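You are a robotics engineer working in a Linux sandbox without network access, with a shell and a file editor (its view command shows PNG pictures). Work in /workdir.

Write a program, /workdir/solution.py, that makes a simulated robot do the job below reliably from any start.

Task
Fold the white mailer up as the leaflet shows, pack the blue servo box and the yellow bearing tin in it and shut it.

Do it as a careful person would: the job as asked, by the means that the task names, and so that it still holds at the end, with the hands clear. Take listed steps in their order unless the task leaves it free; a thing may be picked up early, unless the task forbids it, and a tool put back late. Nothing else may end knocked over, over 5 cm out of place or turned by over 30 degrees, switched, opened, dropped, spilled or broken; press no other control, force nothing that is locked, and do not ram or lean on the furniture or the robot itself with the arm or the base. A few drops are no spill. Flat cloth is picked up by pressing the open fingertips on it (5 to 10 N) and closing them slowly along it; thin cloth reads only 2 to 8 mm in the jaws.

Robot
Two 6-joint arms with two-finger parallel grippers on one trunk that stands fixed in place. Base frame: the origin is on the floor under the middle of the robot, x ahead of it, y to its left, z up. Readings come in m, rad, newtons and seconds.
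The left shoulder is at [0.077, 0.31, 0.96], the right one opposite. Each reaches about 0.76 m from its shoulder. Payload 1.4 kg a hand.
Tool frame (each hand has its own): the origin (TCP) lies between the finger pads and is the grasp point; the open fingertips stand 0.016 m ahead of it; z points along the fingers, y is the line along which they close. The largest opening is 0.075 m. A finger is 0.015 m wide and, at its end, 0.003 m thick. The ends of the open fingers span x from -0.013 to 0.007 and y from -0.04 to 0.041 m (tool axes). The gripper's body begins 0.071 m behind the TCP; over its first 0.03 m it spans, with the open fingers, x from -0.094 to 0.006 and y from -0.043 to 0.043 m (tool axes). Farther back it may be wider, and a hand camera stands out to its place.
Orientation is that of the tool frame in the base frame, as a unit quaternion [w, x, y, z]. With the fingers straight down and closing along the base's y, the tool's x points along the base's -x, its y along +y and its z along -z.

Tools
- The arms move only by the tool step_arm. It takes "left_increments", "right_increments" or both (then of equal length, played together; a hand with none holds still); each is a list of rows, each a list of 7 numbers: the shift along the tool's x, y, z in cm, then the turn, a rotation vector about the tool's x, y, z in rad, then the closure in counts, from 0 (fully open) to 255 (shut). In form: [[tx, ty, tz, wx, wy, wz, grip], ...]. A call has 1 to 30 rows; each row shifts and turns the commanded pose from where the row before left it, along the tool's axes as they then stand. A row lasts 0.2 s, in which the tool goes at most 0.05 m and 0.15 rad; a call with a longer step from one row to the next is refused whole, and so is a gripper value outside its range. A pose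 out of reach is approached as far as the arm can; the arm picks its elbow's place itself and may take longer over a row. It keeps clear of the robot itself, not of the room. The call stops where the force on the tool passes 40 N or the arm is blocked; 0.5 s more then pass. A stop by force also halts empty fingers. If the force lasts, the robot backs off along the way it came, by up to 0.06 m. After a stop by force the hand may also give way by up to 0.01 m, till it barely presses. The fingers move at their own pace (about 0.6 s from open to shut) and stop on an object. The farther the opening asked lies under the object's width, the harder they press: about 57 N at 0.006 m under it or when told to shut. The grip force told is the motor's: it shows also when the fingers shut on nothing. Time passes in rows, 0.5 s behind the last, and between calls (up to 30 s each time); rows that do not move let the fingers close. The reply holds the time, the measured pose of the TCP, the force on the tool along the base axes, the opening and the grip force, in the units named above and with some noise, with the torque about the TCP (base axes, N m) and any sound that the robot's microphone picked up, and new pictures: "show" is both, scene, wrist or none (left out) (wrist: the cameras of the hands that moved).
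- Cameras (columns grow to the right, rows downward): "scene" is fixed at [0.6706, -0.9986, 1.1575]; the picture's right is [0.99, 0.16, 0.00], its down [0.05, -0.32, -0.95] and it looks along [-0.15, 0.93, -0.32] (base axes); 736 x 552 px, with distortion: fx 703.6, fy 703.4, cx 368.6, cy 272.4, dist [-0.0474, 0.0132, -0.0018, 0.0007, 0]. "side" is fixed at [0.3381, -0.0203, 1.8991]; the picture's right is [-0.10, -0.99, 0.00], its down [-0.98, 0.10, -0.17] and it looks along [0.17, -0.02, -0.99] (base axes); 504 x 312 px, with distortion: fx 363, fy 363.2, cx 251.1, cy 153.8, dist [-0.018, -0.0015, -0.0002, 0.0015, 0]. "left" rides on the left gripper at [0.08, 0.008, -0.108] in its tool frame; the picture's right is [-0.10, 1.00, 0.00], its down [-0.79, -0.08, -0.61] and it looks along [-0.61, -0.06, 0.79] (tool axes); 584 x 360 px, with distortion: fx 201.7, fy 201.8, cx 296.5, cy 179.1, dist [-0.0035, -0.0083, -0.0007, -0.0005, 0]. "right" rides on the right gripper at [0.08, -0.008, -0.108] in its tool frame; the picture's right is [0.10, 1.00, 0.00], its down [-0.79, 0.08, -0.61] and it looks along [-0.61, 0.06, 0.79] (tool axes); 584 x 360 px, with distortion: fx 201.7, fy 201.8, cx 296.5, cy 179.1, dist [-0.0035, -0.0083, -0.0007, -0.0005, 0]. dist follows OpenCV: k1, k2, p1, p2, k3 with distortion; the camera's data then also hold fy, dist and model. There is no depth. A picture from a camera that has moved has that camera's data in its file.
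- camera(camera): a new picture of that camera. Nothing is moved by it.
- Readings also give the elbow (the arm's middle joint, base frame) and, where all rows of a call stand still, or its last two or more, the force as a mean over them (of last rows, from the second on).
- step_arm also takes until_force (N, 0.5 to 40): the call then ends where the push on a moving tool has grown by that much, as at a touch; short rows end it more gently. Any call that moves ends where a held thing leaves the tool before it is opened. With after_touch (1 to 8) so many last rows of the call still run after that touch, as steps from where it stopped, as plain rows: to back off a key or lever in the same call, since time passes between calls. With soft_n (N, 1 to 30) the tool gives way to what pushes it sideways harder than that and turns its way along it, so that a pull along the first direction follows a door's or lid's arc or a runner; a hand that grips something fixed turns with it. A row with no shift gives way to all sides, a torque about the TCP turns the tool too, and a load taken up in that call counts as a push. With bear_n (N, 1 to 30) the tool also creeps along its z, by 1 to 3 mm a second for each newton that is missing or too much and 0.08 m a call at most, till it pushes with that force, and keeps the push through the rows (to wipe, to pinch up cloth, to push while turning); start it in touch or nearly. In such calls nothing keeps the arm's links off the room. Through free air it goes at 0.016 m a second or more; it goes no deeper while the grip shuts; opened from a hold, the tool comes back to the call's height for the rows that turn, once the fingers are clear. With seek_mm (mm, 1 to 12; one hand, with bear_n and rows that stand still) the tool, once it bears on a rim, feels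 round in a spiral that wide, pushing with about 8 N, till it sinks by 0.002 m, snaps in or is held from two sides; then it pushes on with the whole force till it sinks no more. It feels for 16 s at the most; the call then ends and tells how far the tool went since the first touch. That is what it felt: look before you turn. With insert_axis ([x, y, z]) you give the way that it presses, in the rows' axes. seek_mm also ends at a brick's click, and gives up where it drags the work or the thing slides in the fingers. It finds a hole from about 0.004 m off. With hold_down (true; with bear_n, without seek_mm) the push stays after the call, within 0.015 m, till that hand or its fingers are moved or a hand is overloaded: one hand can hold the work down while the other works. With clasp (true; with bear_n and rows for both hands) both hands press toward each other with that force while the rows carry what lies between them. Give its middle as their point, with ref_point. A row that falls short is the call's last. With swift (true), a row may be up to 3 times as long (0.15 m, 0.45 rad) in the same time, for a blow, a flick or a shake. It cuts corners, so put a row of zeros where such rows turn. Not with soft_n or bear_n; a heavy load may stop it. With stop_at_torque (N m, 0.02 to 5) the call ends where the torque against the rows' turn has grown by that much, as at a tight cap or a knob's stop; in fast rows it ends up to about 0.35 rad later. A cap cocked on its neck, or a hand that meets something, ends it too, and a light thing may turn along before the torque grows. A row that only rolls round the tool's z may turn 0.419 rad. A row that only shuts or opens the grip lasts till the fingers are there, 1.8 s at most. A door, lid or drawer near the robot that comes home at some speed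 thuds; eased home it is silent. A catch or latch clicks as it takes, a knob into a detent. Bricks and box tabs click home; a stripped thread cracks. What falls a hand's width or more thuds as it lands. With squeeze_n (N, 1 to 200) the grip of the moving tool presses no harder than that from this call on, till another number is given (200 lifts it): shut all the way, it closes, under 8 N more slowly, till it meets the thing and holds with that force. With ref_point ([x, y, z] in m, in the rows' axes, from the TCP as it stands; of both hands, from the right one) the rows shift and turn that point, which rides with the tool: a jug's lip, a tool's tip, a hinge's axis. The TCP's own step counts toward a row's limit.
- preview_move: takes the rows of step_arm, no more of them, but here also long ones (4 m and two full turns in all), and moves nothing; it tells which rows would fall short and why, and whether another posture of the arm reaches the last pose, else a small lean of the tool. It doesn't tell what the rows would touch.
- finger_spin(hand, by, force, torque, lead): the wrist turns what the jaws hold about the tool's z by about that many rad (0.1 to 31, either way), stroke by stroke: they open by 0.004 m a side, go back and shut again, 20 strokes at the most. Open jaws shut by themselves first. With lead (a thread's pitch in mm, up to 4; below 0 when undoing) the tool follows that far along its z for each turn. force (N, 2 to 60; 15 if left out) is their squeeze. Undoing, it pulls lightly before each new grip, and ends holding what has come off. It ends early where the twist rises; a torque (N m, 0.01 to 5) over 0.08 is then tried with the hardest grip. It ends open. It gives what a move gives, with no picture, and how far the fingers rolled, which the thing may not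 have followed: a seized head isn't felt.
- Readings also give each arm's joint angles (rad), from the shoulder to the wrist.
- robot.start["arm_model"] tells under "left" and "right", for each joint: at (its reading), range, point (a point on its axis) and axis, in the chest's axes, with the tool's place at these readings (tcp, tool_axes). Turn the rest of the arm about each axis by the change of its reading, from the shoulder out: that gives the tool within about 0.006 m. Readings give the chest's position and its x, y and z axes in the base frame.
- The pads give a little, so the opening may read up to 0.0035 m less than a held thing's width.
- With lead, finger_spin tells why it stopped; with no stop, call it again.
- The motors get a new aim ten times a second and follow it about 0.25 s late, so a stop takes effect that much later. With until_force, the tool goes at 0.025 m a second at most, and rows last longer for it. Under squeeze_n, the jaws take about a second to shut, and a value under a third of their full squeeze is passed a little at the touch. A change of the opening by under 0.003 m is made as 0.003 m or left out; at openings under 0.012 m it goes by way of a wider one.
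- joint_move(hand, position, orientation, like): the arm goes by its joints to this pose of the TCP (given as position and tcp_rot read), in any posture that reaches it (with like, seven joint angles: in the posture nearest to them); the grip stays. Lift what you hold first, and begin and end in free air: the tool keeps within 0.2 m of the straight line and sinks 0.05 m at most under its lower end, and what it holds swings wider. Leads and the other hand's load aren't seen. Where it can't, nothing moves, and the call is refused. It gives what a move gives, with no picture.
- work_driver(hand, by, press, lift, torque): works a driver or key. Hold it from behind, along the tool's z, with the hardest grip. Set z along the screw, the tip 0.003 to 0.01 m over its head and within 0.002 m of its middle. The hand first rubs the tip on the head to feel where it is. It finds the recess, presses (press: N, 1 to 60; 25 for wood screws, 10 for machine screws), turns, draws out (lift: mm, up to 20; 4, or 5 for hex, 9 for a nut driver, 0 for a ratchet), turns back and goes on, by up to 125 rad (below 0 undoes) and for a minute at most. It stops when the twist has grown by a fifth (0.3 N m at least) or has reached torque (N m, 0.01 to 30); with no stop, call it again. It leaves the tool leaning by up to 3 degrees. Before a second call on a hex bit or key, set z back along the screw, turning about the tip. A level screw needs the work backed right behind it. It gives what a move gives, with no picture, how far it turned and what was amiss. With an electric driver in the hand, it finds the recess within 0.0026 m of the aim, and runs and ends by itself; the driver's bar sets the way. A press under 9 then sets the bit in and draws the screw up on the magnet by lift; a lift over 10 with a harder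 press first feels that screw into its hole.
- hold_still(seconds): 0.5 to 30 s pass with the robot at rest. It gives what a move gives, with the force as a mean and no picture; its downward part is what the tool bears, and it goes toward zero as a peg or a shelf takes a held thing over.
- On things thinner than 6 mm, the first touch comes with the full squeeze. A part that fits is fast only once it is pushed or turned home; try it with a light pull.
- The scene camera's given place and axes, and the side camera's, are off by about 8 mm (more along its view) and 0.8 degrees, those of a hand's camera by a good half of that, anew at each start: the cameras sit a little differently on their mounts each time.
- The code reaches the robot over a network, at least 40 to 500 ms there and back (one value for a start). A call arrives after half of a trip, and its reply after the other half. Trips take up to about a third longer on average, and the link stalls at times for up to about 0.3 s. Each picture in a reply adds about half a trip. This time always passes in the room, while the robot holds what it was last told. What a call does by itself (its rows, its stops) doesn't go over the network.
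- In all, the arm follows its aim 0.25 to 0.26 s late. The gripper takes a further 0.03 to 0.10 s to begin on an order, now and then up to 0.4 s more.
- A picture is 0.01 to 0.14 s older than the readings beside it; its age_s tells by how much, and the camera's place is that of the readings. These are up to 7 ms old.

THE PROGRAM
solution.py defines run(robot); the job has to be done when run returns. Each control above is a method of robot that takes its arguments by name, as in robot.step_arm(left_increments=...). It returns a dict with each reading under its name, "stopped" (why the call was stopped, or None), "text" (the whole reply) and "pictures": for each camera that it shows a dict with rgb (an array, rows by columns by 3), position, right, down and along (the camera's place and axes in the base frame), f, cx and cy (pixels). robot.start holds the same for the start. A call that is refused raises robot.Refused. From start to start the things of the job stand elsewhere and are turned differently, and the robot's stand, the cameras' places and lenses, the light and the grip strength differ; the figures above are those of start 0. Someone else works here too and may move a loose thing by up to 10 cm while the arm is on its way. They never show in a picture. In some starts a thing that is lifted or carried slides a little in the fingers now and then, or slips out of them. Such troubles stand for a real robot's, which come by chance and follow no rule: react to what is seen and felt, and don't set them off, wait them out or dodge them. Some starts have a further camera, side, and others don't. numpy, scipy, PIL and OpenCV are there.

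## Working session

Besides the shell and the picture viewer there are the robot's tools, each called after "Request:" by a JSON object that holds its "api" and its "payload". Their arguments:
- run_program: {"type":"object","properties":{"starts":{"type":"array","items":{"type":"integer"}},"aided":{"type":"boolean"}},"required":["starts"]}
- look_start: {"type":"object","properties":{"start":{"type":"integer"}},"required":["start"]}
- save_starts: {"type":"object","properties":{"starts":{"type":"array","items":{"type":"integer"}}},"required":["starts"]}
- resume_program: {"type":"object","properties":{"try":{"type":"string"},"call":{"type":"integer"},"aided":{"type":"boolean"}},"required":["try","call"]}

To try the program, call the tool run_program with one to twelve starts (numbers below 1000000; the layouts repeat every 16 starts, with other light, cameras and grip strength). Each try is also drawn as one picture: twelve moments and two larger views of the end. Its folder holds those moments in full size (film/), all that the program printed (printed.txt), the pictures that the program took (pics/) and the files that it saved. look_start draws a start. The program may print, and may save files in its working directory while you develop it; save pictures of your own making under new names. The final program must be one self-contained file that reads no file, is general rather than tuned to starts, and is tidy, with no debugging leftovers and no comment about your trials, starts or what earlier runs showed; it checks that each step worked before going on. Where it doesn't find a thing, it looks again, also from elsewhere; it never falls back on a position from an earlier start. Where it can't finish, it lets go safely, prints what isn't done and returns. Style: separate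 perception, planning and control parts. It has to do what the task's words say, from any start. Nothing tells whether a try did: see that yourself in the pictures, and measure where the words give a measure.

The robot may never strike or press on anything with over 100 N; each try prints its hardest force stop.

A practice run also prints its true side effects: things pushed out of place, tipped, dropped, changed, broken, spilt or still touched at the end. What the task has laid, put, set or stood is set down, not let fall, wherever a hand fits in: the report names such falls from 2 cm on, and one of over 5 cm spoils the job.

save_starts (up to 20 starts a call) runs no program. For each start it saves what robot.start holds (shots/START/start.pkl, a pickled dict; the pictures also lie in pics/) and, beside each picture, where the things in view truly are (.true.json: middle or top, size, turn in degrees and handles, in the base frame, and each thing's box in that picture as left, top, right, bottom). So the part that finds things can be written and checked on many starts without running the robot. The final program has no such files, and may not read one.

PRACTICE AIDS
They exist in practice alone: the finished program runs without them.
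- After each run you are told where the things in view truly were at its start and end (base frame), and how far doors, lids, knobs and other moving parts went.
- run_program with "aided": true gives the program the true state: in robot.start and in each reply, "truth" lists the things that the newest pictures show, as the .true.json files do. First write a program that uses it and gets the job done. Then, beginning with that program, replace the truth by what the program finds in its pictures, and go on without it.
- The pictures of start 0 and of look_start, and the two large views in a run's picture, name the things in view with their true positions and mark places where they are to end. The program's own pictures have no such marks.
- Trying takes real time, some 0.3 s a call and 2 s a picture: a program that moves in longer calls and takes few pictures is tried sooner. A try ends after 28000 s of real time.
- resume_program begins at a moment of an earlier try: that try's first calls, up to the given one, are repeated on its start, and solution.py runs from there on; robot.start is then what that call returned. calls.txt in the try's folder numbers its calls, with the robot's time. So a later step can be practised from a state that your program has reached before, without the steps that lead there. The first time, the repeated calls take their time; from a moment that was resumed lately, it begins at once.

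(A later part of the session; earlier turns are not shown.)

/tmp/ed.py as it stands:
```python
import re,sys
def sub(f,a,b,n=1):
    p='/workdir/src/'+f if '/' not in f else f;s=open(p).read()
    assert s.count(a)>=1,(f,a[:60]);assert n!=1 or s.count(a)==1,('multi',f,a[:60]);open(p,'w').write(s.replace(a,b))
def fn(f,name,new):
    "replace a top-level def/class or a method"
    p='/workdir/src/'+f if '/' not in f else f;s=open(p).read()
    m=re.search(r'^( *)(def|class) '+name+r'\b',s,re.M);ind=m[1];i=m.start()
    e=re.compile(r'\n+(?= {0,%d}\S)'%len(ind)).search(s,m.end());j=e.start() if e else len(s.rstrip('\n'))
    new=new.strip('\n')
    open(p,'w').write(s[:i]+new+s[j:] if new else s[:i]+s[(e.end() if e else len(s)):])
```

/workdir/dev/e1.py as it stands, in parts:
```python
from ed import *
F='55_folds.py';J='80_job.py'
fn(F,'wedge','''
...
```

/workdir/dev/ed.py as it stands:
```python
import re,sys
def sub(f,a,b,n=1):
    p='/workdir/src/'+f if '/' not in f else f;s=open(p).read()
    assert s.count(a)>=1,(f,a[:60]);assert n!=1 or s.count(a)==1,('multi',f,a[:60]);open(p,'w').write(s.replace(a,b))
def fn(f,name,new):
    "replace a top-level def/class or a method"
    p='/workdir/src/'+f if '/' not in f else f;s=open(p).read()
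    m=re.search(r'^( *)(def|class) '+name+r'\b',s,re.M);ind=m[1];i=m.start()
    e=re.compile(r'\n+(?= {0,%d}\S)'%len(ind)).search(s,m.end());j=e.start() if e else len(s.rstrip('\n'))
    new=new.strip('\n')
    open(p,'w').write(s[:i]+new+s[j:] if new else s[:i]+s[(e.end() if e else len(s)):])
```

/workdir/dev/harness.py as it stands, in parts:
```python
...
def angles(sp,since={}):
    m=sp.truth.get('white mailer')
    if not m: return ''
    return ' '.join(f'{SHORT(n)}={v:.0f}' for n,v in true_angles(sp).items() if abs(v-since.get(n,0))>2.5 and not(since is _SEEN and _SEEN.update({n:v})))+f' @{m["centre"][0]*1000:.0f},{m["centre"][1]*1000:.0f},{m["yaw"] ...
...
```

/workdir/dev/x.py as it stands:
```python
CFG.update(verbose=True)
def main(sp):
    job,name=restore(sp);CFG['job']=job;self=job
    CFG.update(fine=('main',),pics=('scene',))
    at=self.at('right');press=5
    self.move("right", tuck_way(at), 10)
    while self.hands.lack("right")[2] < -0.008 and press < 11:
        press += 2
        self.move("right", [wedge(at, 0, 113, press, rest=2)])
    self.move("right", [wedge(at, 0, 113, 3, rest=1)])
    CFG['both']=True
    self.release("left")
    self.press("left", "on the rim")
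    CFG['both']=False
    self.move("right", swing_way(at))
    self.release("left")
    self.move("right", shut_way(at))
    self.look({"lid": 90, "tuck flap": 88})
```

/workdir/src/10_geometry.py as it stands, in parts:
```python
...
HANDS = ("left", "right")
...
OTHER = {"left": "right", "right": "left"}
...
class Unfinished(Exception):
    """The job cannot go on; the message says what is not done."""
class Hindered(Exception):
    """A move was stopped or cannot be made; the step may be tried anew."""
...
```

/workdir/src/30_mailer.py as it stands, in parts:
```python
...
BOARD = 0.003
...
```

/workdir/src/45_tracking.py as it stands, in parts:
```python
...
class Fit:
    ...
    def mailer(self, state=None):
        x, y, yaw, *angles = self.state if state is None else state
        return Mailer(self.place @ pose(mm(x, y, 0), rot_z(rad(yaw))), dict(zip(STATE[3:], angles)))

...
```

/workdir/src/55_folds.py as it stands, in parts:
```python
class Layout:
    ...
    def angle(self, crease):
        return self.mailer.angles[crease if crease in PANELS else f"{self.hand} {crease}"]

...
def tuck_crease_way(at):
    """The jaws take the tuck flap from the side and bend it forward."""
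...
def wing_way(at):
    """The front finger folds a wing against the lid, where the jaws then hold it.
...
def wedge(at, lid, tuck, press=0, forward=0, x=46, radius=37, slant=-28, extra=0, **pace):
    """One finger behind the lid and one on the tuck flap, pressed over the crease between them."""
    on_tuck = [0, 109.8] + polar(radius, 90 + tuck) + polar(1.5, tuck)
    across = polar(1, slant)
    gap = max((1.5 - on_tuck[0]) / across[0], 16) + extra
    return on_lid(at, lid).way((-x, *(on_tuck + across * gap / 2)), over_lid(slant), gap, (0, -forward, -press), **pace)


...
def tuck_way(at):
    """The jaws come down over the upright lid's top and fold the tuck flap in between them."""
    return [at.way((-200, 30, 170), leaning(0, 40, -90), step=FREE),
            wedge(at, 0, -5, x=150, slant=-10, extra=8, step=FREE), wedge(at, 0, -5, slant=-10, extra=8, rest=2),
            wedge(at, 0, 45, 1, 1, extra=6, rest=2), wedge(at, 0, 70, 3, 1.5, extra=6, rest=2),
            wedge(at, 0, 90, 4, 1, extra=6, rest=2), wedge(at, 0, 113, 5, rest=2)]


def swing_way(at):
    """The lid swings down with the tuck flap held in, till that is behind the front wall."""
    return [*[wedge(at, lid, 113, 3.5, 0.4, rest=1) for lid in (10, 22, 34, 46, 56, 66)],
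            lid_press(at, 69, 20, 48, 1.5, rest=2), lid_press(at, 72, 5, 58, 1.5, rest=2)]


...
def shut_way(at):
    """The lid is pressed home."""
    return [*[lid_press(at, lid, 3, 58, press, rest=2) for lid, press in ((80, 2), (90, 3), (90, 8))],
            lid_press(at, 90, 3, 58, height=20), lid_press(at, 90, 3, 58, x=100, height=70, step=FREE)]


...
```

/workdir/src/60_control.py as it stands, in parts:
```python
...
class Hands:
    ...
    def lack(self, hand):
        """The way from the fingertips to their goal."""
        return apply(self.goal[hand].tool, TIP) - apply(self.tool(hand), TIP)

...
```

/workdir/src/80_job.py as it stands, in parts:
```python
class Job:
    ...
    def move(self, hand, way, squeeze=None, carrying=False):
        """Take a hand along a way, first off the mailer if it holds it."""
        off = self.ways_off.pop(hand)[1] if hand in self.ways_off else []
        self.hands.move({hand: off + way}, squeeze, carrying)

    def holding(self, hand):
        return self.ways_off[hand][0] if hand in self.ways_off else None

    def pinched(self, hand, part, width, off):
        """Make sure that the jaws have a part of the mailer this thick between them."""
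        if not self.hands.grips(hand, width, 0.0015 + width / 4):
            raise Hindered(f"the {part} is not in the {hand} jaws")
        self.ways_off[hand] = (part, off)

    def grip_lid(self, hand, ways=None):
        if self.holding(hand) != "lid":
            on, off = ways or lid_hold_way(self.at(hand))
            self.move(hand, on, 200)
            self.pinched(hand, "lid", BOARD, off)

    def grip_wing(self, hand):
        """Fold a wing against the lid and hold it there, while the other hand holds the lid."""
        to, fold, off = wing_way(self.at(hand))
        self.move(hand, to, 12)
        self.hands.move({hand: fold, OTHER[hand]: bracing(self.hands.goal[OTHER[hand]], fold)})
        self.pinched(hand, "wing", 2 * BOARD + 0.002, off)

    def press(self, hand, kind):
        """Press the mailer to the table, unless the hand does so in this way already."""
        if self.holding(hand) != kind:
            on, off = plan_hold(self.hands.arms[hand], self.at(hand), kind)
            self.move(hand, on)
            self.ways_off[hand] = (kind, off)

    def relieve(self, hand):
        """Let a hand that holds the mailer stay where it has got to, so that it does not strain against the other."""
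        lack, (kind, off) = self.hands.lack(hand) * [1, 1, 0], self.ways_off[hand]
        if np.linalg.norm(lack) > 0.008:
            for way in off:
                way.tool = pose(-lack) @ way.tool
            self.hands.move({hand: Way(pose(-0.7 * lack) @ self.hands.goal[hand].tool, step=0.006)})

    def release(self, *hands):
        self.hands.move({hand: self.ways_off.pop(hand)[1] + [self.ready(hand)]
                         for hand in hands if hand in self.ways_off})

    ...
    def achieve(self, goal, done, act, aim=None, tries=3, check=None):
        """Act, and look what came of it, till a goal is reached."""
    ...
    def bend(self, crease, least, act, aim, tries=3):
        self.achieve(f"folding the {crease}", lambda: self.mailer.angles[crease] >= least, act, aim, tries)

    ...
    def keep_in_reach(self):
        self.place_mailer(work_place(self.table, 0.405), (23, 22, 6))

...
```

```bash
cd /workdir/dev; cat > /tmp/e.py <<'EOF'
from ed import *
fn('80_job.py','shut','''
    def fold_wings(self):
        """Fold both wings against the lid; the left hand goes on holding its wing and the lid."""
        def flat():
            return [hand for hand in HANDS if self.at(hand).angle("lid wing") < 85]

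        def act():
            self.keep_in_reach()
            if flat():
                holder = flat()[0]
                self.grip_lid(holder)
                self.grip_wing(OTHER[holder])
                self.grip_wing(holder)
            else:
                self.grip_both_wings()
            for hand in HANDS:
                self.relieve(hand)
            self.release("right")

        self.achieve("folding the lid's wings", lambda: not flat() and self.holding("left") == "wing", act,
                     {"left lid wing": 172, "right lid wing": 103}, tries=4)

    def tuck_in(self):
        """Fold the tuck flap right in and swing the lid down till the flap is inside the front wall."""
        at = self.at("right")
        self.move("right", tuck_way(at), 10)
        for press in (7, 9, 11):
            if self.hands.lack("right")[2] < -0.008:
                self.move("right", [wedge(at, 0, 113, press, rest=2)])
        if self.hands.lack("right")[2] < -0.016:
            raise Hindered("the tuck flap does not fold in")
        self.move("right", [wedge(at, 0, 113, 3, rest=1)])
        self.release("left")
        self.press("left", "on the rim")
        self.move("right", swing_way(at))
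        self.release("left")
        self.move("right", shut_way(at))

    def shut(self):
        """Crease the tuck flap, fold the wings and lead all three into the box with the lid."""
        def crease_tuck():
            self.keep_in_reach()
            self.grip_lid("left")
            self.move("right", tuck_crease_way(self.at("right")), 200)

        def close():
            if self.mailer.angles["lid"] > 25:
                raise Unfinished("reopening")
            self.bend("tuck flap", 25, crease_tuck, {"tuck flap": 36})
            self.fold_wings()
            self.tuck_in()

        self.bend("lid", 85, close, {"lid": 90, "tuck flap": 88, "left lid wing": 103}, tries=5)
''')
sub('80_job.py','''    def press(self, hand, kind):''','''    def grip_both_wings(self):
        """Take hold of both folded wings at once, so that the two pushes balance."""
        self.release(*HANDS)
        ways = {hand: wing_way(self.at(hand)) for hand in HANDS}
        self.hands.move({hand: to + fold for hand, (to, fold, _) in ways.items()}, 12)
        for hand, (_, _, off) in ways.items():
            self.pinched(hand, "wing", 2 * BOARD + 0.002, off)

    def press(self, hand, kind):''')
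EOF
python3 /tmp/e.py 2>&1 || (cp /tmp/e.py e_.py; python3 e_.py); echo 'CFG.update(verbose=True)' > x.py; ./mk dev/x.py; cat sm; cat seg
```

```text
#!/usr/bin/env python3
"dev/sm N : one-paragraph summary of the last N runs"
import sys,glob,re
ds=sorted(glob.glob('/workdir/runs/*'),key=lambda d:int(d.split('/')[-1].split('_')[0]));last=ds[-1].split('/')[-1].split('_')[0]
ds=[d for d in ds if d.split('/')[-1].split('_')[0]==(sys.argv[1] if len(sys.argv)>1 else last)]
for d in ds:
    L=open(d+'/log.txt').read().split('\n');out=[];looks=[]
    for l in L:
        l=re.sub(r'\s+',' ',l).strip()
        if l.startswith('LOOK'):
            looks.append(l.split()[2])
            if 'ERR' in l and len(sys.argv)>2: out.append('{'+l.split()[2]+l.split('ERR')[1]+'}')
        elif l.startswith('=='):
            out.append(f"{l.split()[1]}@{l.split()[3]}({len(looks)})");looks=[]
        elif l.startswith('While'): out.append('['+re.sub(r'stopped in row \d+ of \d+: |the force on the tool passed its limit at |the ','',l[6:])[:80]+']')
        elif l.startswith('END') or 'Unfinished:' in l or 'Error' in l or 'Hindered:' in l: out.append('\n   '+l[:190])
    print('##',d.split('/')[-1],' '.join(out))
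#!/bin/bash
# dev/seg run from to [width] [grep -v]
echo "## $1"; sed 's/  */ /g;s/\[ /[/g;s/stopped in //;s/; the commanded pose is now the measured one//;s/approached as far as the arm can: //' /workdir/runs/$1/log.txt | awk -v a="== $2" -v b="== $3" 'index($0,b)==1{p=0} p&&/^(Traceback|in |  File| raise|<run|END)/{p=0} p; index($0,a)==1{p=1}' | grep -v -E "${5:-gather|^find}" | awk '{m=match($0,/ @[-0-9,]+/); if(m){t=substr($0,RSTART,RLENGTH); if(t==last) sub(/ @[-0-9,]+/,""); last=t} print}' | cut -c1-${4:-140}
```

```bash
cd /workdir; grep -c "def tuck_in\|def grip_both_wings\|def fold_wings" solution.py
```

```text
3
```

Request:
{"api": "run_program", "payload": {"starts": [29,30,31,32,33,34], "aided": true}}

```text
start 29: the program ran to its end; ended at 1453 s after 403 calls; force stops 0; side effects: none; picture: runs/126_start29/film.png
truly, at the start (base frame, m): white mailer middle [0.317, -0.038, 0.741], turned -121.0 degrees; blue servo box middle [0.408, 0.28, 0.75], turned 88.0 degrees; white mailer inside top [0.321, -0.04, 0.743], turned -121.0 degrees; yellow bearing tin middle [0.461, -0.342, 0.748], turned 95.0 degrees; white mailer left front ear middle [0.307, 0.109, 0.741], turned to -0.0 degrees (shut 90.0, open 0.0); white mailer left outer wall middle [0.384, 0.072, 0.741], turned to -0.0 degrees (shut 90.0, open 0.0); white mailer left wall top middle [0.401, 0.1, 0.741], turned to 0.0 degrees (shut 90.0, open 0.0); white mailer left inner wall middle [0.418, 0.127, 0.741], turned to 0.0 degrees (shut 90.0, open 0.0); white mailer front wall middle [0.244, 0.007, 0.741], turned to 0.0 degrees (shut 90.0, open 0.0); white mailer left back ear middle [0.452, 0.021, 0.741], turned to 0.0 degrees (shut 90.0, open 0.0);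 white mailer back wall middle [0.391, -0.082, 0.741], turned to -0.0 degrees (shut 90.0, open 0.0); white mailer right front ear middle [0.183, -0.096, 0.741], turned to -0.0 degrees (shut 90.0, open 0.0); white mailer left lid wing middle [0.52, -0.034, 0.741], turned to 0.0 degrees (shut 90.0, open 0.0); white mailer right outer wall middle [0.251, -0.147, 0.741], turned to -0.0 degrees (shut 90.0, open 0.0); white mailer lid middle [0.463, -0.126, 0.741], turned to -0.0 degrees (shut 90.0, open 0.0); white mailer right back ear middle [0.328, -0.184, 0.741], turned to 0.0 degrees (shut 90.0, open 0.0)
truly, at the end (base frame, m): white mailer middle [0.423, -0.002, 0.741], turned -93.0 degrees; blue servo box middle [0.404, 0.414, 0.75], turned -161.0 degrees; white mailer inside top [0.427, -0.002, 0.743], turned -93.0 degrees; yellow bearing tin middle [0.453, -0.421, 0.748], turned 77.0 degrees; white mailer right inner wall middle [0.417, -0.137, 0.815], turned to 19.9 degrees (shut 90.0, open 0.0); white mailer left wall top middle [0.429, 0.133, 0.791], turned to 42.6 degrees (shut 90.0, open 0.0); white mailer right wall top middle [0.417, -0.145, 0.784], turned to 44.2 degrees (shut 90.0, open 0.0); white mailer left inner wall middle [0.428, 0.104, 0.802], turned to 71.0 degrees (shut 90.0, open 0.0); white mailer right lid wing middle [0.492, -0.113, 0.855], turned to 0.1 degrees (shut 90.0, open 0.0); white mailer left lid wing middle [0.498, 0.103, 0.856], turned to 11.0 degrees (shut 90.0, open 0.0); white mailer left front ear middle [0.39, 0.099, 0.774], turned to 81.5 degrees (shut 90.0, open 0.0); white mailer left outer wall middle [0.429, 0.115, 0.765], turned to 51.8 degrees (shut 90.0, open 0.0); white mailer right outer wall middle [0.418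, -0.122, 0.761], turned to 41.0 degrees (shut 90.0, open 0.0); white mailer right front ear middle [0.381, -0.098, 0.774], turned to 82.8 degrees (shut 90.0, open 0.0); white mailer left back ear middle [0.464, 0.095, 0.773], turned to 83.0 degrees (shut 90.0, open 0.0); white mailer right back ear middle [0.455, -0.101, 0.773], turned to 83.4 degrees (shut 90.0, open 0.0)
truly, parts that move: white mailer left front ear turns from 90 (shut) to 0 (open) degrees: -0 at the start, -0.8 to 93.7 on the way, 81.5 at the end; white mailer left outer wall turns from 90 (shut) to 0 (open) degrees: -0 at the start, -0.1 to 90.5 on the way, 51.8 at the end; white mailer left wall top turns from 90 (shut) to 0 (open) degrees: 0 at the start, -0.9 to 68.1 on the way, 42.6 at the end; white mailer left inner wall turns from 90 (shut) to 0 (open) degrees: 0 at the start, 0 to 123 on the way, 71 at the end; white mailer front wall turns from 90 (shut) to 0 (open) degrees: 0 at the start, 0 to 129.1 on the way, 82.1 at the end; white mailer left back ear turns from 90 (shut) to 0 (open) degrees: 0 at the start, -21.7 to 92.8 on the way, 83 at the end; white mailer back wall turns from 90 (shut) to 0 (open) degrees: -0 at the start, -1.9 to 146.2 on the way, 82.3 at the end; white mailer right front ear turns from 90 (shut) to 0 (open) degrees: -0 at the start, -0.8 to 93.1 on the way, 82.8 at the end

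start 30: the program ran to its end; ended at 1197 s after 351 calls; force stops 0; side effects: none; picture: runs/126_start30/film.png
truly, at the start (base frame, m): white mailer middle [0.395, -0.116, 0.741], turned -108.0 degrees; blue servo box middle [0.403, 0.227, 0.75], turned 86.0 degrees; white mailer inside top [0.399, -0.117, 0.743], turned -108.0 degrees; yellow bearing tin middle [0.445, -0.33, 0.748], turned -106.0 degrees; white mailer left front ear middle [0.351, 0.025, 0.741], turned to -0.0 degrees (shut 90.0, open 0.0); white mailer left wall top middle [0.444, 0.037, 0.741], turned to 0.0 degrees (shut 90.0, open 0.0); white mailer left outer wall middle [0.434, 0.006, 0.741], turned to -0.0 degrees (shut 90.0, open 0.0); white mailer left inner wall middle [0.454, 0.068, 0.741], turned to 0.0 degrees (shut 90.0, open 0.0); white mailer right outer wall middle [0.355, -0.237, 0.741], turned to -0.0 degrees (shut 90.0, open 0.0); white mailer front wall middle [0.313, -0.089, 0.741], turned to 0.0 degrees (shut 90.0, open 0.0); white mailer right wall top middle [0.345, -0.269, 0.741], turned to 0.0 degrees (shut 90.0, open 0.0); white mailer right front ear middle [0.277, -0.203, 0.741], turned to -0.0 degrees (shut 90.0, open 0.0); white mailer right inner wall middle [0.335, -0.299, 0.741], turned to 0.0 degrees (shut 90.0, open 0.0); white mailer right back ear middle [0.438, -0.256, 0.741], turned to 0.0 degrees (shut 90.0, open 0.0); white mailer left back ear middle [0.512, -0.028, 0.741], turned to 0.0 degrees (shut 90.0, open 0.0); white mailer back wall middle [0.477, -0.142, 0.741], turned to -0.0 degrees (shut 90.0, open 0.0)
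truly, at the end (base frame, m): white mailer middle [0.395, 0.01, 0.741], turned -85.0 degrees; blue servo box middle [0.39, 0.047, 0.753], turned -173.0 degrees; white mailer inside top [0.399, 0.01, 0.743], turned -85.0 degrees; yellow bearing tin middle [0.386, -0.027, 0.751], turned -120.0 degrees; white mailer left lid wing middle [0.387, 0.091, 0.822], turned to 103.2 degrees (shut 90.0, open 0.0); white mailer right lid wing middle [0.402, -0.072, 0.822], turned to 103.0 degrees (shut 90.0, open 0.0); white mailer left wall top middle [0.387, 0.104, 0.8], turned to 92.6 degrees (shut 90.0, open 0.0); white mailer right wall top middle [0.403, -0.085, 0.801], turned to 84.7 degrees (shut 90.0, open 0.0); white mailer left outer wall middle [0.386, 0.108, 0.771], turned to 89.6 degrees (shut 90.0, open 0.0); white mailer right outer wall middle [0.404, -0.089, 0.771], turned to 89.6 degrees (shut 90.0, open 0.0); white mailer left inner wall middle [0.387, 0.101, 0.771], turned to 86.7 degrees (shut 90.0, open 0.0); white mailer right inner wall middle [0.403, -0.081, 0.772], turned to 94.5 degrees (shut 90.0, open 0.0); white mailer tuck flap middle [0.344, 0.005, 0.865], turned to 60.8 degrees (shut 90.0, open 0.0); white mailer lid middle [0.409, 0.011, 0.837], turned to 46.7 degrees (shut 90.0, open 0.0); white mailer front wall middle [0.339, 0.005, 0.771], turned to 90.9 degrees (shut 90.0, open 0.0); mailer leaflet middle [0.818, -0.048, 0.873], turned -93.0 degrees
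truly, parts that move: white mailer left front ear turns from 90 (shut) to 0 (open) degrees: -0 at the start, -18.3 to 92.5 on the way, 89.5 at the end; white mailer left wall top turns from 90 (shut) to 0 (open) degrees: 0 at the start, -0.1 to 93.8 on the way, 92.6 at the end; white mailer left outer wall turns from 90 (shut) to 0 (open) degrees: -0 at the start, -0.1 to 90.7 on the way, 89.6 at the end; white mailer left inner wall turns from 90 (shut) to 0 (open) degrees: 0 at the start, -0.4 to 110.5 on the way, 86.7 at the end; white mailer right outer wall turns from 90 (shut) to 0 (open) degrees: -0 at the start, -0.1 to 89.9 on the way, 89.6 at the end; white mailer front wall turns from 90 (shut) to 0 (open) degrees: 0 at the start, 0 to 141.3 on the way, 90.9 at the end; white mailer right wall top turns from 90 (shut) to 0 (open) degrees: 0 at the start, -0.2 to 97.8 on the way, 84.7 at the end; white mailer right front ear turns from 90 (shut) to 0 (open) degrees: -0 at the start, -18.3 to 90.4 on the way, 89.5 at the end

start 31: the program ran to its end; ended at 1438 s after 378 calls; force stops 0; side effects: none; picture: runs/126_start31/film.png
truly, at the start (base frame, m): white mailer middle [0.341, -0.129, 0.741], turned -76.0 degrees; blue servo box middle [0.376, 0.259, 0.75], turned -104.0 degrees; white mailer inside top [0.345, -0.128, 0.743], turned -76.0 degrees; yellow bearing tin middle [0.43, -0.411, 0.748], turned -126.0 degrees; white mailer left wall top middle [0.303, 0.027, 0.741], turned to 0.0 degrees (shut 90.0, open 0.0); white mailer right wall top middle [0.38, -0.285, 0.741], turned to 0.0 degrees (shut 90.0, open 0.0); white mailer right inner wall middle [0.387, -0.316, 0.741], turned to 0.0 degrees (shut 90.0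, open 0.0); white mailer left inner wall middle [0.295, 0.059, 0.741], turned to 0.0 degrees (shut 90.0, open 0.0); white mailer left outer wall middle [0.311, -0.005, 0.741], turned to -0.0 degrees (shut 90.0, open 0.0); white mailer right outer wall middle [0.372, -0.253, 0.741], turned to -0.0 degrees (shut 90.0, open 0.0); white mailer left front ear middle [0.23, -0.033, 0.741], turned to -0.0 degrees (shut 90.0, open 0.0); white mailer right front ear middle [0.288, -0.265, 0.741], turned to -0.0 degrees (shut 90.0, open 0.0); white mailer right back ear middle [0.452, -0.225, 0.741], turned to 0.0 degrees (shut 90.0, open 0.0); white mailer left back ear middle [0.395, 0.008, 0.741], turned to 0.0 degrees (shut 90.0, open 0.0); white mailer front wall middle [0.258, -0.149, 0.741], turned to 0.0 degrees (shut 90.0, open 0.0); white mailer right lid wing middle [0.533, -0.194, 0.741], turned to 0.0 degrees (shut 90.0, open 0.0)
truly, at the end (base frame, m): white mailer middle [0.41, -0.002, 0.741], turned -92.0 degrees; blue servo box middle [0.393, 0.413, 0.75], turned -161.0 degrees; white mailer inside top [0.414, -0.002, 0.743], turned -92.0 degrees; yellow bearing tin middle [0.43, -0.411, 0.748], turned -126.0 degrees; white mailer right inner wall middle [0.405, -0.132, 0.813], turned to 27.7 degrees (shut 90.0, open 0.0); white mailer right wall top middle [0.404, -0.145, 0.783], turned to 48.5 degrees (shut 90.0, open 0.0); white mailer left lid wing middle [0.483, 0.104, 0.856], turned to 10.3 degrees (shut 90.0, open 0.0); white mailer right lid wing middle [0.479, -0.113, 0.855], turned to -0.2 degrees (shut 90.0, open 0.0); white mailer left wall top middle [0.416, 0.155, 0.758], turned to 68.6 degrees (shut 90.0, open 0.0); white mailer right outer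 wall middle [0.405, -0.122, 0.761], turned to 40.4 degrees (shut 90.0, open 0.0); white mailer right front ear middle [0.367, -0.099, 0.775], turned to 81.6 degrees (shut 90.0, open 0.0); white mailer left front ear middle [0.374, 0.098, 0.775], turned to 82.3 degrees (shut 90.0, open 0.0); white mailer left inner wall middle [0.414, 0.127, 0.755], turned to 111.8 degrees (shut 90.0, open 0.0); white mailer left outer wall middle [0.414, 0.126, 0.748], turned to 12.6 degrees (shut 90.0, open 0.0); white mailer right back ear middle [0.442, -0.101, 0.773], turned to 83.6 degrees (shut 90.0, open 0.0); white mailer left back ear middle [0.449, 0.094, 0.773], turned to 86.2 degrees (shut 90.0, open 0.0)
truly, parts that move: white mailer left wall top turns from 90 (shut) to 0 (open) degrees: 0 at the start, -0.3 to 73.3 on the way, 68.6 at the end; white mailer right wall top turns from 90 (shut) to 0 (open) degrees: 0 at the start, 0 to 58.7 on the way, 48.5 at the end; white mailer right inner wall turns from 90 (shut) to 0 (open) degrees: 0 at the start, -0.3 to 59.6 on the way, 27.7 at the end; white mailer left inner wall turns from 90 (shut) to 0 (open) degrees: 0 at the start, -0.8 to 122.1 on the way, 111.8 at the end; white mailer left outer wall turns from 90 (shut) to 0 (open) degrees: -0 at the start, -0.1 to 90.4 on the way, 12.6 at the end; white mailer right outer wall turns from 90 (shut) to 0 (open) degrees: -0 at the start, -0.1 to 89.5 on the way, 40.4 at the end; white mailer left front ear turns from 90 (shut) to 0 (open) degrees: -0 at the start, -4.5 to 92.7 on the way, 82.3 at the end; white mailer right front ear turns from 90 (shut) to 0 (open) degrees: -0 at the start, -4.5 to 93.2 on the way, 81.6 at the end

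start 32: the program ran to its end; ended at 1470 s after 382 calls; force stops 0; side effects: none; picture: runs/126_start32/film.png
truly, at the start (base frame, m): white mailer middle [0.485, -0.023, 0.741], turned -117.0 degrees; blue servo box middle [0.505, 0.303, 0.75], turned -156.0 degrees; white mailer inside top [0.489, -0.025, 0.743], turned -117.0 degrees; yellow bearing tin middle [0.582, -0.377, 0.748], turned -38.0 degrees; white mailer front wall middle [0.408, 0.015, 0.741], turned to 0.0 degrees (shut 90.0, open 0.0); white mailer left front ear middle [0.463, 0.122, 0.741], turned to -0.0 degrees (shut 90.0, open 0.0); white mailer right front ear middle [0.355, -0.092, 0.741], turned to -0.0 degrees (shut 90.0, open 0.0); white mailer left outer wall middle [0.543, 0.091, 0.741], turned to -0.0 degrees (shut 90.0, open 0.0); white mailer left wall top middle [0.557, 0.12, 0.741], turned to 0.0 degrees (shut 90.0, open 0.0); white mailer left inner wall middle [0.572, 0.149, 0.741], turned to 0.0 degrees (shut 90.0, open 0.0); white mailer right outer wall middle [0.427, -0.138, 0.741], turned to -0.0 degrees (shut 90.0, open 0.0); white mailer right wall top middle [0.413, -0.167, 0.741], turned to 0.0 degrees (shut 90.0, open 0.0); white mailer back wall middle [0.562, -0.062, 0.741], turned to -0.0 degrees (shut 90.0, open 0.0); white mailer left back ear middle [0.615, 0.045, 0.741], turned to 0.0 degrees (shut 90.0, open 0.0); white mailer right inner wall middle [0.398, -0.196, 0.741], turned to 0.0 degrees (shut 90.0, open 0.0); white mailer right back ear middle [0.507, -0.169, 0.741], turned to 0.0 degrees (shut 90.0, open 0.0)
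truly, at the end (base frame, m): white mailer middle [0.424, 0.014, 0.741], turned -93.0 degrees; blue servo box middle [0.489, 0.423, 0.75], turned -164.0 degrees; white mailer inside top [0.428, 0.014, 0.743], turned -93.0 degrees; yellow bearing tin middle [0.515, -0.411, 0.748], turned -54.0 degrees; white mailer right inner wall middle [0.417, -0.123, 0.815], turned to 22.4 degrees (shut 90.0, open 0.0); white mailer left wall top middle [0.43, 0.148, 0.791], turned to 42.3 degrees (shut 90.0, open 0.0); white mailer right wall top middle [0.417, -0.129, 0.784], turned to 40.8 degrees (shut 90.0, open 0.0); white mailer left inner wall middle [0.429, 0.12, 0.802], turned to 72.0 degrees (shut 90.0, open 0.0); white mailer left lid wing middle [0.498, 0.119, 0.856], turned to 10.7 degrees (shut 90.0, open 0.0); white mailer right lid wing middle [0.491, -0.098, 0.855], turned to 0.1 degrees (shut 90.0, open 0.0); white mailer left outer wall middle [0.43, 0.13, 0.765], turned to 51.9 degrees (shut 90.0, open 0.0); white mailer left front ear middle [0.391, 0.114, 0.774], turned to 81.6 degrees (shut 90.0, open 0.0); white mailer right outer wall middle [0.418, -0.107, 0.761], turned to 41.2 degrees (shut 90.0, open 0.0); white mailer right front ear middle [0.382, -0.083, 0.774], turned to 81.8 degrees (shut 90.0, open 0.0); white mailer left back ear middle [0.465, 0.111, 0.773], turned to 80.6 degrees (shut 90.0, open 0.0); white mailer right back ear middle [0.455, -0.086, 0.773], turned to 82.6 degrees (shut 90.0, open 0.0)
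truly, parts that move: white mailer front wall turns from 90 (shut) to 0 (open) degrees: 0 at the start, 0 to 136.1 on the way, 82.1 at the end; white mailer left front ear turns from 90 (shut) to 0 (open) degrees: -0 at the start, -5.3 to 93.1 on the way, 81.6 at the end; white mailer right front ear turns from 90 (shut) to 0 (open) degrees: -0 at the start, -5.3 to 93.9 on the way, 81.8 at the end; white mailer left outer wall turns from 90 (shut) to 0 (open) degrees: -0 at the start, -0.2 to 90.6 on the way, 51.9 at the end; white mailer left wall top turns from 90 (shut) to 0 (open) degrees: 0 at the start, -0.4 to 68.2 on the way, 42.3 at the end; white mailer left inner wall turns from 90 (shut) to 0 (open) degrees: 0 at the start, -0.2 to 122.4 on the way, 72 at the end; white mailer right outer wall turns from 90 (shut) to 0 (open) degrees: -0 at the start, -0.2 to 90 on the way, 41.2 at the end; white mailer right wall top turns from 90 (shut) to 0 (open) degrees: 0 at the start, 0 to 53 on the way, 40.8 at the end

start 33: the program ran to its end; ended at 1155 s after 342 calls; force stops 0; side effects: none; picture: runs/126_start33/film.png
truly, at the start (base frame, m): white mailer middle [0.379, -0.068, 0.741], turned -93.0 degrees; blue servo box middle [0.455, 0.297, 0.75], turned -53.0 degrees; white mailer inside top [0.383, -0.068, 0.743], turned -93.0 degrees; yellow bearing tin middle [0.441, -0.378, 0.748], turned 55.0 degrees; white mailer right inner wall middle [0.368, -0.261, 0.741], turned to 0.0 degrees (shut 90.0, open 0.0); white mailer right wall top middle [0.37, -0.229, 0.741], turned to 0.0 degrees (shut 90.0, open 0.0); white mailer right front ear middle [0.287, -0.183, 0.741], turned to -0.0 degrees (shut 90.0, open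 0.0); white mailer right outer wall middle [0.371, -0.196, 0.741], turned to -0.0 degrees (shut 90.0, open 0.0); white mailer left inner wall middle [0.389, 0.125, 0.741], turned to 0.0 degrees (shut 90.0, open 0.0); white mailer right back ear middle [0.456, -0.192, 0.741], turned to 0.0 degrees (shut 90.0, open 0.0); white mailer left wall top middle [0.387, 0.093, 0.741], turned to 0.0 degrees (shut 90.0, open 0.0)
truly, at the end (base frame, m): white mailer left wall top middle [0.41, 0.101, 0.8], turned to 93.7 degrees (shut 90.0, open 0.0); white mailer right wall top middle [0.419, -0.089, 0.801], turned to 84.0 degrees (shut 90.0, open 0.0); white mailer left outer wall middle [0.41, 0.104, 0.771], turned to 89.6 degrees (shut 90.0, open 0.0); white mailer right outer wall middle [0.42, -0.092, 0.771], turned to 89.6 degrees (shut 90.0, open 0.0); white mailer left inner wall middle [0.41, 0.097, 0.771], turned to 85.6 degrees (shut 90.0, open 0.0); white mailer right inner wall middle [0.419, -0.085, 0.772], turned to 95.2 degrees (shut 90.0, open 0.0); white mailer left lid wing middle [0.411, 0.088, 0.777], turned to 103.3 degrees (shut 90.0, open 0.0); white mailer lid middle [0.415, 0.006, 0.798], turned to 91.2 degrees (shut 90.0, open 0.0); white mailer front wall middle [0.358, 0.003, 0.771], turned to 89.2 degrees (shut 90.0, open 0.0); white mailer back wall middle [0.47, 0.009, 0.771], turned to 91.2 degrees (shut 90.0, open 0.0)
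truly, parts that move: white mailer right inner wall turns from 90 (shut) to 0 (open) degrees: 0 at the start, -0.2 to 108.7 on the way, 95.2 at the end; white mailer right wall top turns from 90 (shut) to 0 (open) degrees: 0 at the start, 0 to 98 on the way, 84 at the end; white mailer right front ear turns from 90 (shut) to 0 (open) degrees: -0 at the start, -19.5 to 90.5 on the way, 89.5 at the end; white mailer right outer wall turns from 90 (shut) to 0 (open) degrees: -0 at the start, -0.1 to 89.9 on the way, 89.6 at the end; white mailer left inner wall turns from 90 (shut) to 0 (open) degrees: 0 at the start, 0 to 110.4 on the way, 85.6 at the end; white mailer right back ear turns from 90 (shut) to 0 (open) degrees: 0 at the start, -21.7 to 91.1 on the way, 89.5 at the end; white mailer left wall top turns from 90 (shut) to 0 (open) degrees: 0 at the start, -0.6 to 94.9 on the way, 93.7 at the end; white mailer front wall turns from 90 (shut) to 0 (open) degrees: 0 at the start, 0 to 142 on the way, 89.2 at the end

start 34: the program ran to its end; ended at 1157 s after 347 calls; force stops 0; side effects: none; picture: runs/126_start34/film.png
truly, at the start (base frame, m): white mailer middle [0.41, 0.05, 0.741], turned -77.0 degrees; blue servo box middle [0.467, 0.336, 0.75], turned -33.0 degrees; white mailer inside top [0.414, 0.051, 0.743], turned -77.0 degrees; yellow bearing tin middle [0.488, -0.346, 0.748], turned 44.0 degrees; white mailer left inner wall middle [0.367, 0.238, 0.741], turned to 0.0 degrees (shut 90.0, open 0.0); white mailer left wall top middle [0.374, 0.207, 0.741], turned to 0.0 degrees (shut 90.0, open 0.0); white mailer left outer wall middle [0.381, 0.175, 0.741], turned to -0.0 degrees (shut 90.0, open 0.0); white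 mailer left front ear middle [0.301, 0.148, 0.741], turned to -0.0 degrees (shut 90.0, open 0.0); white mailer right inner wall middle [0.453, -0.138, 0.741], turned to 0.0 degrees (shut 90.0, open 0.0); white mailer left back ear middle [0.466, 0.186, 0.741], turned to 0.0 degrees (shut 90.0, open 0.0)
truly, at the end (base frame, m): white mailer middle [0.416, 0.001, 0.741], turned -85.0 degrees; white mailer right wall top middle [0.424, -0.094, 0.801], turned to 86.4 degrees (shut 90.0, open 0.0); white mailer left wall top middle [0.408, 0.096, 0.801], turned to 81.3 degrees (shut 90.0, open 0.0); white mailer right outer wall middle [0.424, -0.097, 0.771], turned to 89.5 degrees (shut 90.0, open 0.0); white mailer right inner wall middle [0.424, -0.09, 0.772], turned to 92.9 degrees (shut 90.0, open 0.0); white mailer left outer wall middle [0.408, 0.099, 0.771], turned to 89.6 degrees (shut 90.0, open 0.0); white mailer left inner wall middle [0.409, 0.092, 0.773], turned to 97.9 degrees (shut 90.0, open 0.0); white mailer lid middle [0.417, 0.001, 0.798], turned to 91.3 degrees (shut 90.0, open 0.0); white mailer tuck flap middle [0.363, -0.003, 0.77], turned to 88.2 degrees (shut 90.0, open 0.0); white mailer front wall middle [0.36, -0.003, 0.771], turned to 89.3 degrees (shut 90.0, open 0.0); mailer leaflet middle [0.798, 0.054, 0.873], turned -92.0 degrees
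truly, parts that move: white mailer left inner wall turns from 90 (shut) to 0 (open) degrees: 0 at the start, -0.2 to 110.4 on the way, 97.9 at the end; white mailer left wall top turns from 90 (shut) to 0 (open) degrees: 0 at the start, 0 to 85.6 on the way, 81.3 at the end; white mailer left outer wall turns from 90 (shut) to 0 (open) degrees: -0 at the start, -0.1 to 90.4 on the way, 89.6 at the end; white mailer left front ear turns from 90 (shut) to 0 (open) degrees: -0 at the start, -16.9 to 93.4 on the way, 89.5 at the end; white mailer right inner wall turns from 90 (shut) to 0 (open) degrees: 0 at the start, 0 to 106.5 on the way, 92.9 at the end; white mailer left back ear turns from 90 (shut) to 0 (open) degrees: 0 at the start, -21.8 to 93 on the way, 89.5 at the end; white mailer right front ear turns from 90 (shut) to 0 (open) degrees: -0 at the start, -16.9 to 91.8 on the way, 89.5 at the end; white mailer right wall top turns from 90 (shut) to 0 (open) degrees: 0 at the start, 0 to 99 on the way, 86.4 at the end
```

```bash
cd /workdir/dev; ./sm 126; for s in 29 31; do ./seg 126_start$s sides END 150 | head -60; done
```

```text
## 126_start32 survey@47(0) prepare@92(2) score@117(3) tip@147(3) walls@178(3) ears@200(2) sides@243(6) 
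   <run_path>.Unfinished: locking the left side wall 
   END FW=82 BW=82 LFE=82 LBE=81 LLW=11 LOW=52 LWT=42 LIW=72 RFE=82 RBE=83 ROW=41 RWT=41 RIW=22 @424,14,-93 calls 382 real 2027 from 01:54:48
## 126_start31 survey@47(0) prepare@82(2) score@131(6) tip@163(3) walls@203(4) ears@224(2) sides@267(6) [locking left side wall: double wall is not in jaws.] 
   <run_path>.Unfinished: locking the left side wall 
   END FW=77 BW=81 LFE=82 LBE=86 LLW=10 LOW=13 LWT=69 LIW=112 RFE=82 RBE=84 ROW=40 RWT=48 RIW=28 @410,-2,-92 calls 378 real 2023 from 01:54:51
## 126_start34 survey@47(0) prepare@91(2) score@108(2) tip@150(4) walls@181(3) ears@203(2) sides@246(6) left@265(1) right@290(2) pack@313(2) shut@347(3) 
   END FW=89 BW=91 L=91 TF=88 LFE=90 LBE=90 LLW=103 LOW=90 LWT=81 LIW=98 RFE=90 RBE=90 RLW=103 ROW=90 RWT=86 RIW=93 @416,1,-85 calls 347 real 1553 from 01:55:24
## 126_start30 survey@47(0) prepare@92(2) score@125(4) tip@147(2) walls@187(4) ears@208(2) sides@251(6) left@272(1) right@288(1) pack@317(2) 
   <run_path>.Unfinished: reopening 
   END FW=91 BW=91 L=47 TF=61 LFE=90 LBE=90 LLW=103 LOW=90 LWT=93 LIW=87 RFE=90 RBE=90 RLW=103 ROW=90 RWT=85 RIW=94 @395,10,-85 calls 351 real 1698 from 01:54:47
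## 126_start33 survey@47(0) prepare@92(2) score@117(3) tip@139(2) walls@179(4) ears@201(2) sides@244(6) left@263(1) right@279(1) pack@308(2) shut@342(3) 
   END FW=89 BW=91 L=91 TF=88 LFE=90 LBE=90 LLW=103 LOW=90 LWT=94 LIW=86 RFE=90 RBE=90 RLW=103 ROW=90 RWT=84 RIW=95 @415,6,-87 calls 342 real 1524 from 01:55:32
## 126_start29 survey@47(0) prepare@92(2) score@117(3) tip@148(3) walls@188(4) ears@210(2) sides@253(6) 
   <run_path>.Unfinished: locking the left side wall 
   END FW=82 BW=82 LFE=82 LBE=83 LLW=11 LOW=52 LWT=43 LIW=71 RFE=83 RBE=83 ROW=41 RWT=44 RIW=20 @423,-2,-93 calls 403 real 2029 from 01:54:48
## 126_start29
 257 roll l[-188 -29 139] w0/42 F4 FW=78 BW=85 @429,1,-94
 #259 row 30 (left hand): the held thing left the tool
 260 roll l[-88 -18 25] w26/5 F11 LFE=89 LBE=89 LOW=89 LWT=50 LIW=106 @430,1,-94
 261 roll l[-96 -18 23] w8/35 F5 LWT=56 LIW=123
 262 release r[193 -29 138] w0/38 F2 FW=81 tilt 1
 263 roll l[-94 -23 11] w17/1 F4 BW=82 LWT=65 LIW=107 ROW=39 @426,2,-96
 264 roll l[-97 -24 11] w8/35 F2 LIW=113 @427,-1,-95
 265 roll l[-94 -25 11] w16/1 F2 LIW=106 @427,2,-96
 266 roll l[-97 -25 10] w8/38 F1 LWT=68 LIW=112 @428,-1,-95
 267 roll l[-94 -29 11] w17/0 F2 LWT=64 LIW=108 @431,2,-96
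 268 roll l[-97 -29 11] w8/35 F3 LIW=114 @434,-1,-94 tilt 1
 269 roll l[-92 -33 11] w17/1 F6 LIW=106 @435,2,-96
 270 roll l[-97 -31 11] w9/35 F2 LWT=67 LIW=113 @435,-1,-94 tilt 1
 271 roll l[-93 -35 11] w16/1 F4 LWT=64 LIW=108 @437,2,-96
 272 roll l[-97 -34 11] w8/36 F2 LIW=114 @439,-1,-94 tilt 1
 273 roll l[-94 -36 11] w16/0 F4 LIW=107 @438,1,-96
 274 roll l[-96 -35 11] w8/35 F2 LWT=67 LIW=113 @440,-1,-94 tilt 1
 275 roll l[-93 -36 11] w16/0 F3 LIW=107 @437,2,-96
 276 roll l[-97 -35 11] w8/36 F1 LIW=113 @439,-1,-94
 277 roll l[-94 -36 11] w17/1 F4 LIW=106 @438,1,-96
 278 roll l[-97 -34 11] w8/38 F2 LIW=112 @439,-1,-94 tilt 1
 279 roll l[-94 -35 11] w16/1 F3 LIW=107 @436,1,-96
 280 release l[-191 -43 139] w4/0 F6 LFE=81 LBE=83 LOW=52 LWT=43 LIW=70 @438,0,-96
LOOK 285 [27] q0.34 FW=76 BW=82 LWT=72 ROW=40 @434,2,-95 ERR LWT:43>72 LIW:70>43
 286 grip_lid l[-62 68 115] w2/55 F4 LLW=3 @442,-1,-95
 287 slide l[-61 66 117] w2/55 F3 @414,-2,-90
 288 settle l[-61 66 119] w2/55 F4 @416,-2,-90 tilt 1
 289 release l[-194 14 139] w0/43 F1 LLW=11 @416,-3,-90
LOOK 294 [28] q0.33 @413,1,-90 ERR LWT:43>72 LIW:70>42
 295 press r[39 2 9] w0/38 F24 FW=78 @416,-3,-90
 299 roll l[-190 -26 138] w0/42 F3
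 #302 row 10 (left hand): the held thing left the tool
 303 roll l[-88 -17 23] w27/4 F10 LFE=89 LBE=89 LOW=89 LWT=48 LIW=108 @417,-3,-90
 304 roll l[-96 -17 21] w8/32 F3 LWT=56 LIW=123
 305 release r[191 -31 137] w0/38 F3 FW=81 tilt 1
 306 roll l[-93 -19 12] w17/0 F2 LWT=64 LIW=108 @411,1,-92
 307 roll l[-97 -20 11] w8/35 F4 LIW=114 @412,-2,-91
 308 roll l[-93 -22 10] w16/1 F5 LIW=108 @411,0,-93
 309 roll l[-96 -21 10] w9/35 F1 LIW=113 @413,-2,-91
 310 roll l[-93 -23 10] w17/1 F5 LIW=107 @413,1,-93
 311 roll l[-96 -23 10] w8/38 F2 LIW=113 @414,-2,-91
 312 roll l[-93 -25 10] w17/0 F6 LIW=107 @415,-1,-93
 313 roll l[-96 -24 10] w9/35 F2 LWT=68 LIW=112 @417,-3,-91
 314 roll l[-94 -26 10] w16/1 F4 LIW=108 @417,0,-92
 315 roll l[-97 -25 10] w9/38 F2 LIW=112 @418,-3,-91
 316 roll l[-94 -31 9] w16/1 F2 LIW=108 @420,-1,-93
 317 roll l[-97 -30 9] w9/38 F2 LIW=113 @423,-3,-91
 318 roll l[-93 -32 10] w17/1 F2 LIW=108 @422,0,-93
 319 roll l[-97 -31 9] w9/36 F1 LIW=113 @423,-2,-91
 320 roll l[-93 -34 10] w17/1 F3 LWT=65 LIW=108 @424,0,-93
 321 roll l[-97 -32 10] w9/34 F2 LIW=114 @425,-3,-91
 322 roll l[-94 -35 9] w16/1 F3 LIW=108 @425,0,-93
 323 release l[-186 -43 138] w0/32 F2 LFE=82 LBE=83 LOW=52 LWT=43 LIW=71 @426,1,-93
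LOOK 328 [29] q0.31 @421,5,-92 ERR LWT:43>74 LIW:71>39
 329 press r[39 3 10] w0/39 F25 FW=78 @426,1,-93
 333 roll l[-189 -29 137] w0/32 F3 BW=85 @426,2,-93
 336 roll l[-88 -18 16] w26/4 F4 LFE=89 LBE=89 LOW=89 LWT=49 LIW=111
 337 roll l[-95 -18 15] w8/33 F2 LWT=57 LIW=122
 338 release r[193 -29 137] w0/38 F3 FW=81
## 126_start31
 271 roll l[-190 -25 140] w0/46 F3 FW=80 BW=85 @415,-2,-91
 274 roll l[-87 -16 15] w28/1 F4 LFE=89 LBE=89 LOW=89 LWT=60 LIW=101
 275 roll l[-95 -16 15] w9/42 F3 LIW=118
 276 release r[190 -23 137] w0/46 F3
 277 roll l[-94 -16 11] w16/1 F2 BW=82 LWT=67 LIW=106 @408,0,-92
 278 roll l[-97 -16 11] w9/43 F3 LIW=111 @409,-3,-91
 279 roll l[-94 -25 13] w16/0 F3 LIW=105 ROW=44 @414,-1,-93
 280 roll l[-96 -25 12] w9/42 F2 LWT=70 LIW=110 @415,-3,-92
 281 roll l[-93 -24 14] w17/0 F5 FW=83 LIW=107 @416,1,-93
 282 roll l[-96 -26 13] w9/38 F1 @417,-2,-92
 283 roll l[-93 -27 13] w17/0 F3 LWT=72 @417,0,-93
 284 roll l[-95 -30 11] w9/38 F2 @418,-1,-92
 285 roll l[-94 -35 13] w18/1 F4 LWT=69 LIW=103 @422,-2,-94
 286 roll l[-96 -36 13] w9/37 F1 LIW=110 @425,-4,-92
 287 roll l[-93 -30 12] w17/0 F2 @421,0,-93
 288 roll l[-96 -31 12] w9/39 F2 @423,-3,-92
 289 roll l[-94 -34 12] w17/0 F2 LIW=104 @424,-1,-93
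 290 roll l[-97 -35 13] w9/38 F4 LIW=111 @427,-3,-91
 291 roll l[-93 -30 13] w17/0 F4 @421,0,-93
 292 roll l[-96 -30 12] w9/39 F2 @422,-3,-92
 293 roll l[-93 -36 12] w17/0 F3 LIW=104 @425,0,-94
 294 release l[-185 -46 140] w3/0 F6 LFE=81 LBE=83 LOW=52 LWT=46 LIW=69 @425,2,-94
LOOK 299 [28] q0.35 FW=81 BW=82 LOW=58 LWT=73 LIW=35 ROW=41 @424,7,-93 ERR LWT:46>73 LIW:69>35
 300 press r[35 8 10] w0/46 F24 FW=80 @425,2,-94
 304 roll l[-190 -22 140] w0/46 F4 BW=85 @424,3,-93
 307 roll l[-88 -18 18] w26/3 F6 LFE=89 LBE=89 LOW=89 LWT=54 LIW=107 @425,3,-93
 308 roll l[-96 -18 17] w8/40 F3 LWT=57 LIW=122
 309 release r[189 -26 138] w0/46 F3 @424,3,-93
 310 roll l[-94 -21 13] w16/1 F3 BW=82 LWT=65 LIW=108 @420,6,-96
 311 roll l[-96 -21 13] w9/38 F3 LIW=112 @422,4,-94
 312 roll l[-92 -25 12] w17/1 F1 FW=82 LIW=105 @423,6,-96
 313 roll l[-96 -25 12] w9/39 F2 LWT=69 LIW=111 @424,4,-94
 314 roll l[-93 -29 12] w17/0 F5 LIW=105 @427,5,-96
 315 roll l[-97 -29 12] w9/38 F1 LIW=111 @430,2,-94
 316 roll l[-93 -33 12] w17/1 F2 LIW=105 @430,5,-96 tilt 1
 317 roll l[-96 -31 11] w9/38 F1 LIW=111 @431,2,-94
 318 roll l[-93 -31 12] w16/1 F3 LIW=106 @429,5,-96
 319 roll l[-97 -30 12] w9/40 F2 LIW=111 @431,2,-94
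 320 roll l[-93 -32 11] w17/0 F3 LIW=104 @430,5,-96
 321 roll l[-96 -32 10] w9/38 F3 LIW=111 @431,3,-94
 322 roll l[-94 -33 11] w16/1 F3 LIW=106 @430,5,-96
 323 roll l[-96 -33 11] w9/41 F2 LIW=111 @431,3,-95
 324 roll l[-94 -28 12] w17/0 F2 @427,5,-95
 325 roll l[-96 -29 12] w9/39 F2 @428,3,-95
 326 roll l[-94 -27 11] w16/0 F4 LIW=108 @426,5,-96
 327 release l[-191 -37 139] w0/30 F2
LOOK 332 [29] q0.37 LFE=90 LOW=89 LIW=99 @426,9,-96
 333 press r[35 6 10] w0/46 F21 @427,5,-96
 334 roll l[-92 -26 8] w48/0 F1
 335 roll l[-96 -27 6] w9/31 F1
 336 release r[189 -23 140] w0/46 F1 @426,5,-96
 337 roll l[-93 -33 11] w17/1 F3 LIW=105 @432,5,-99
 338 roll l[-96 -32 11] w9/40 F3 LIW=111 @433,3,-97
 339 roll l[-93 -32 10] w17/1 F1 LIW=105 @432,7,-98
 340 roll l[-96 -32 10] w9/37 F3 LIW=111 @433,4,-97
 341 roll l[-93 -26 12] w17/0 F5 LIW=108 @430,8,-97
 342 roll l[-95 -29 11] w9/39 F3 @430,5,-97
 343 roll l[-93 -30 12] w17/0 F3 @430,7,-98
 344 roll l[-96 -29 12] w9/41 F1 LIW=112 @431,4,-97
```

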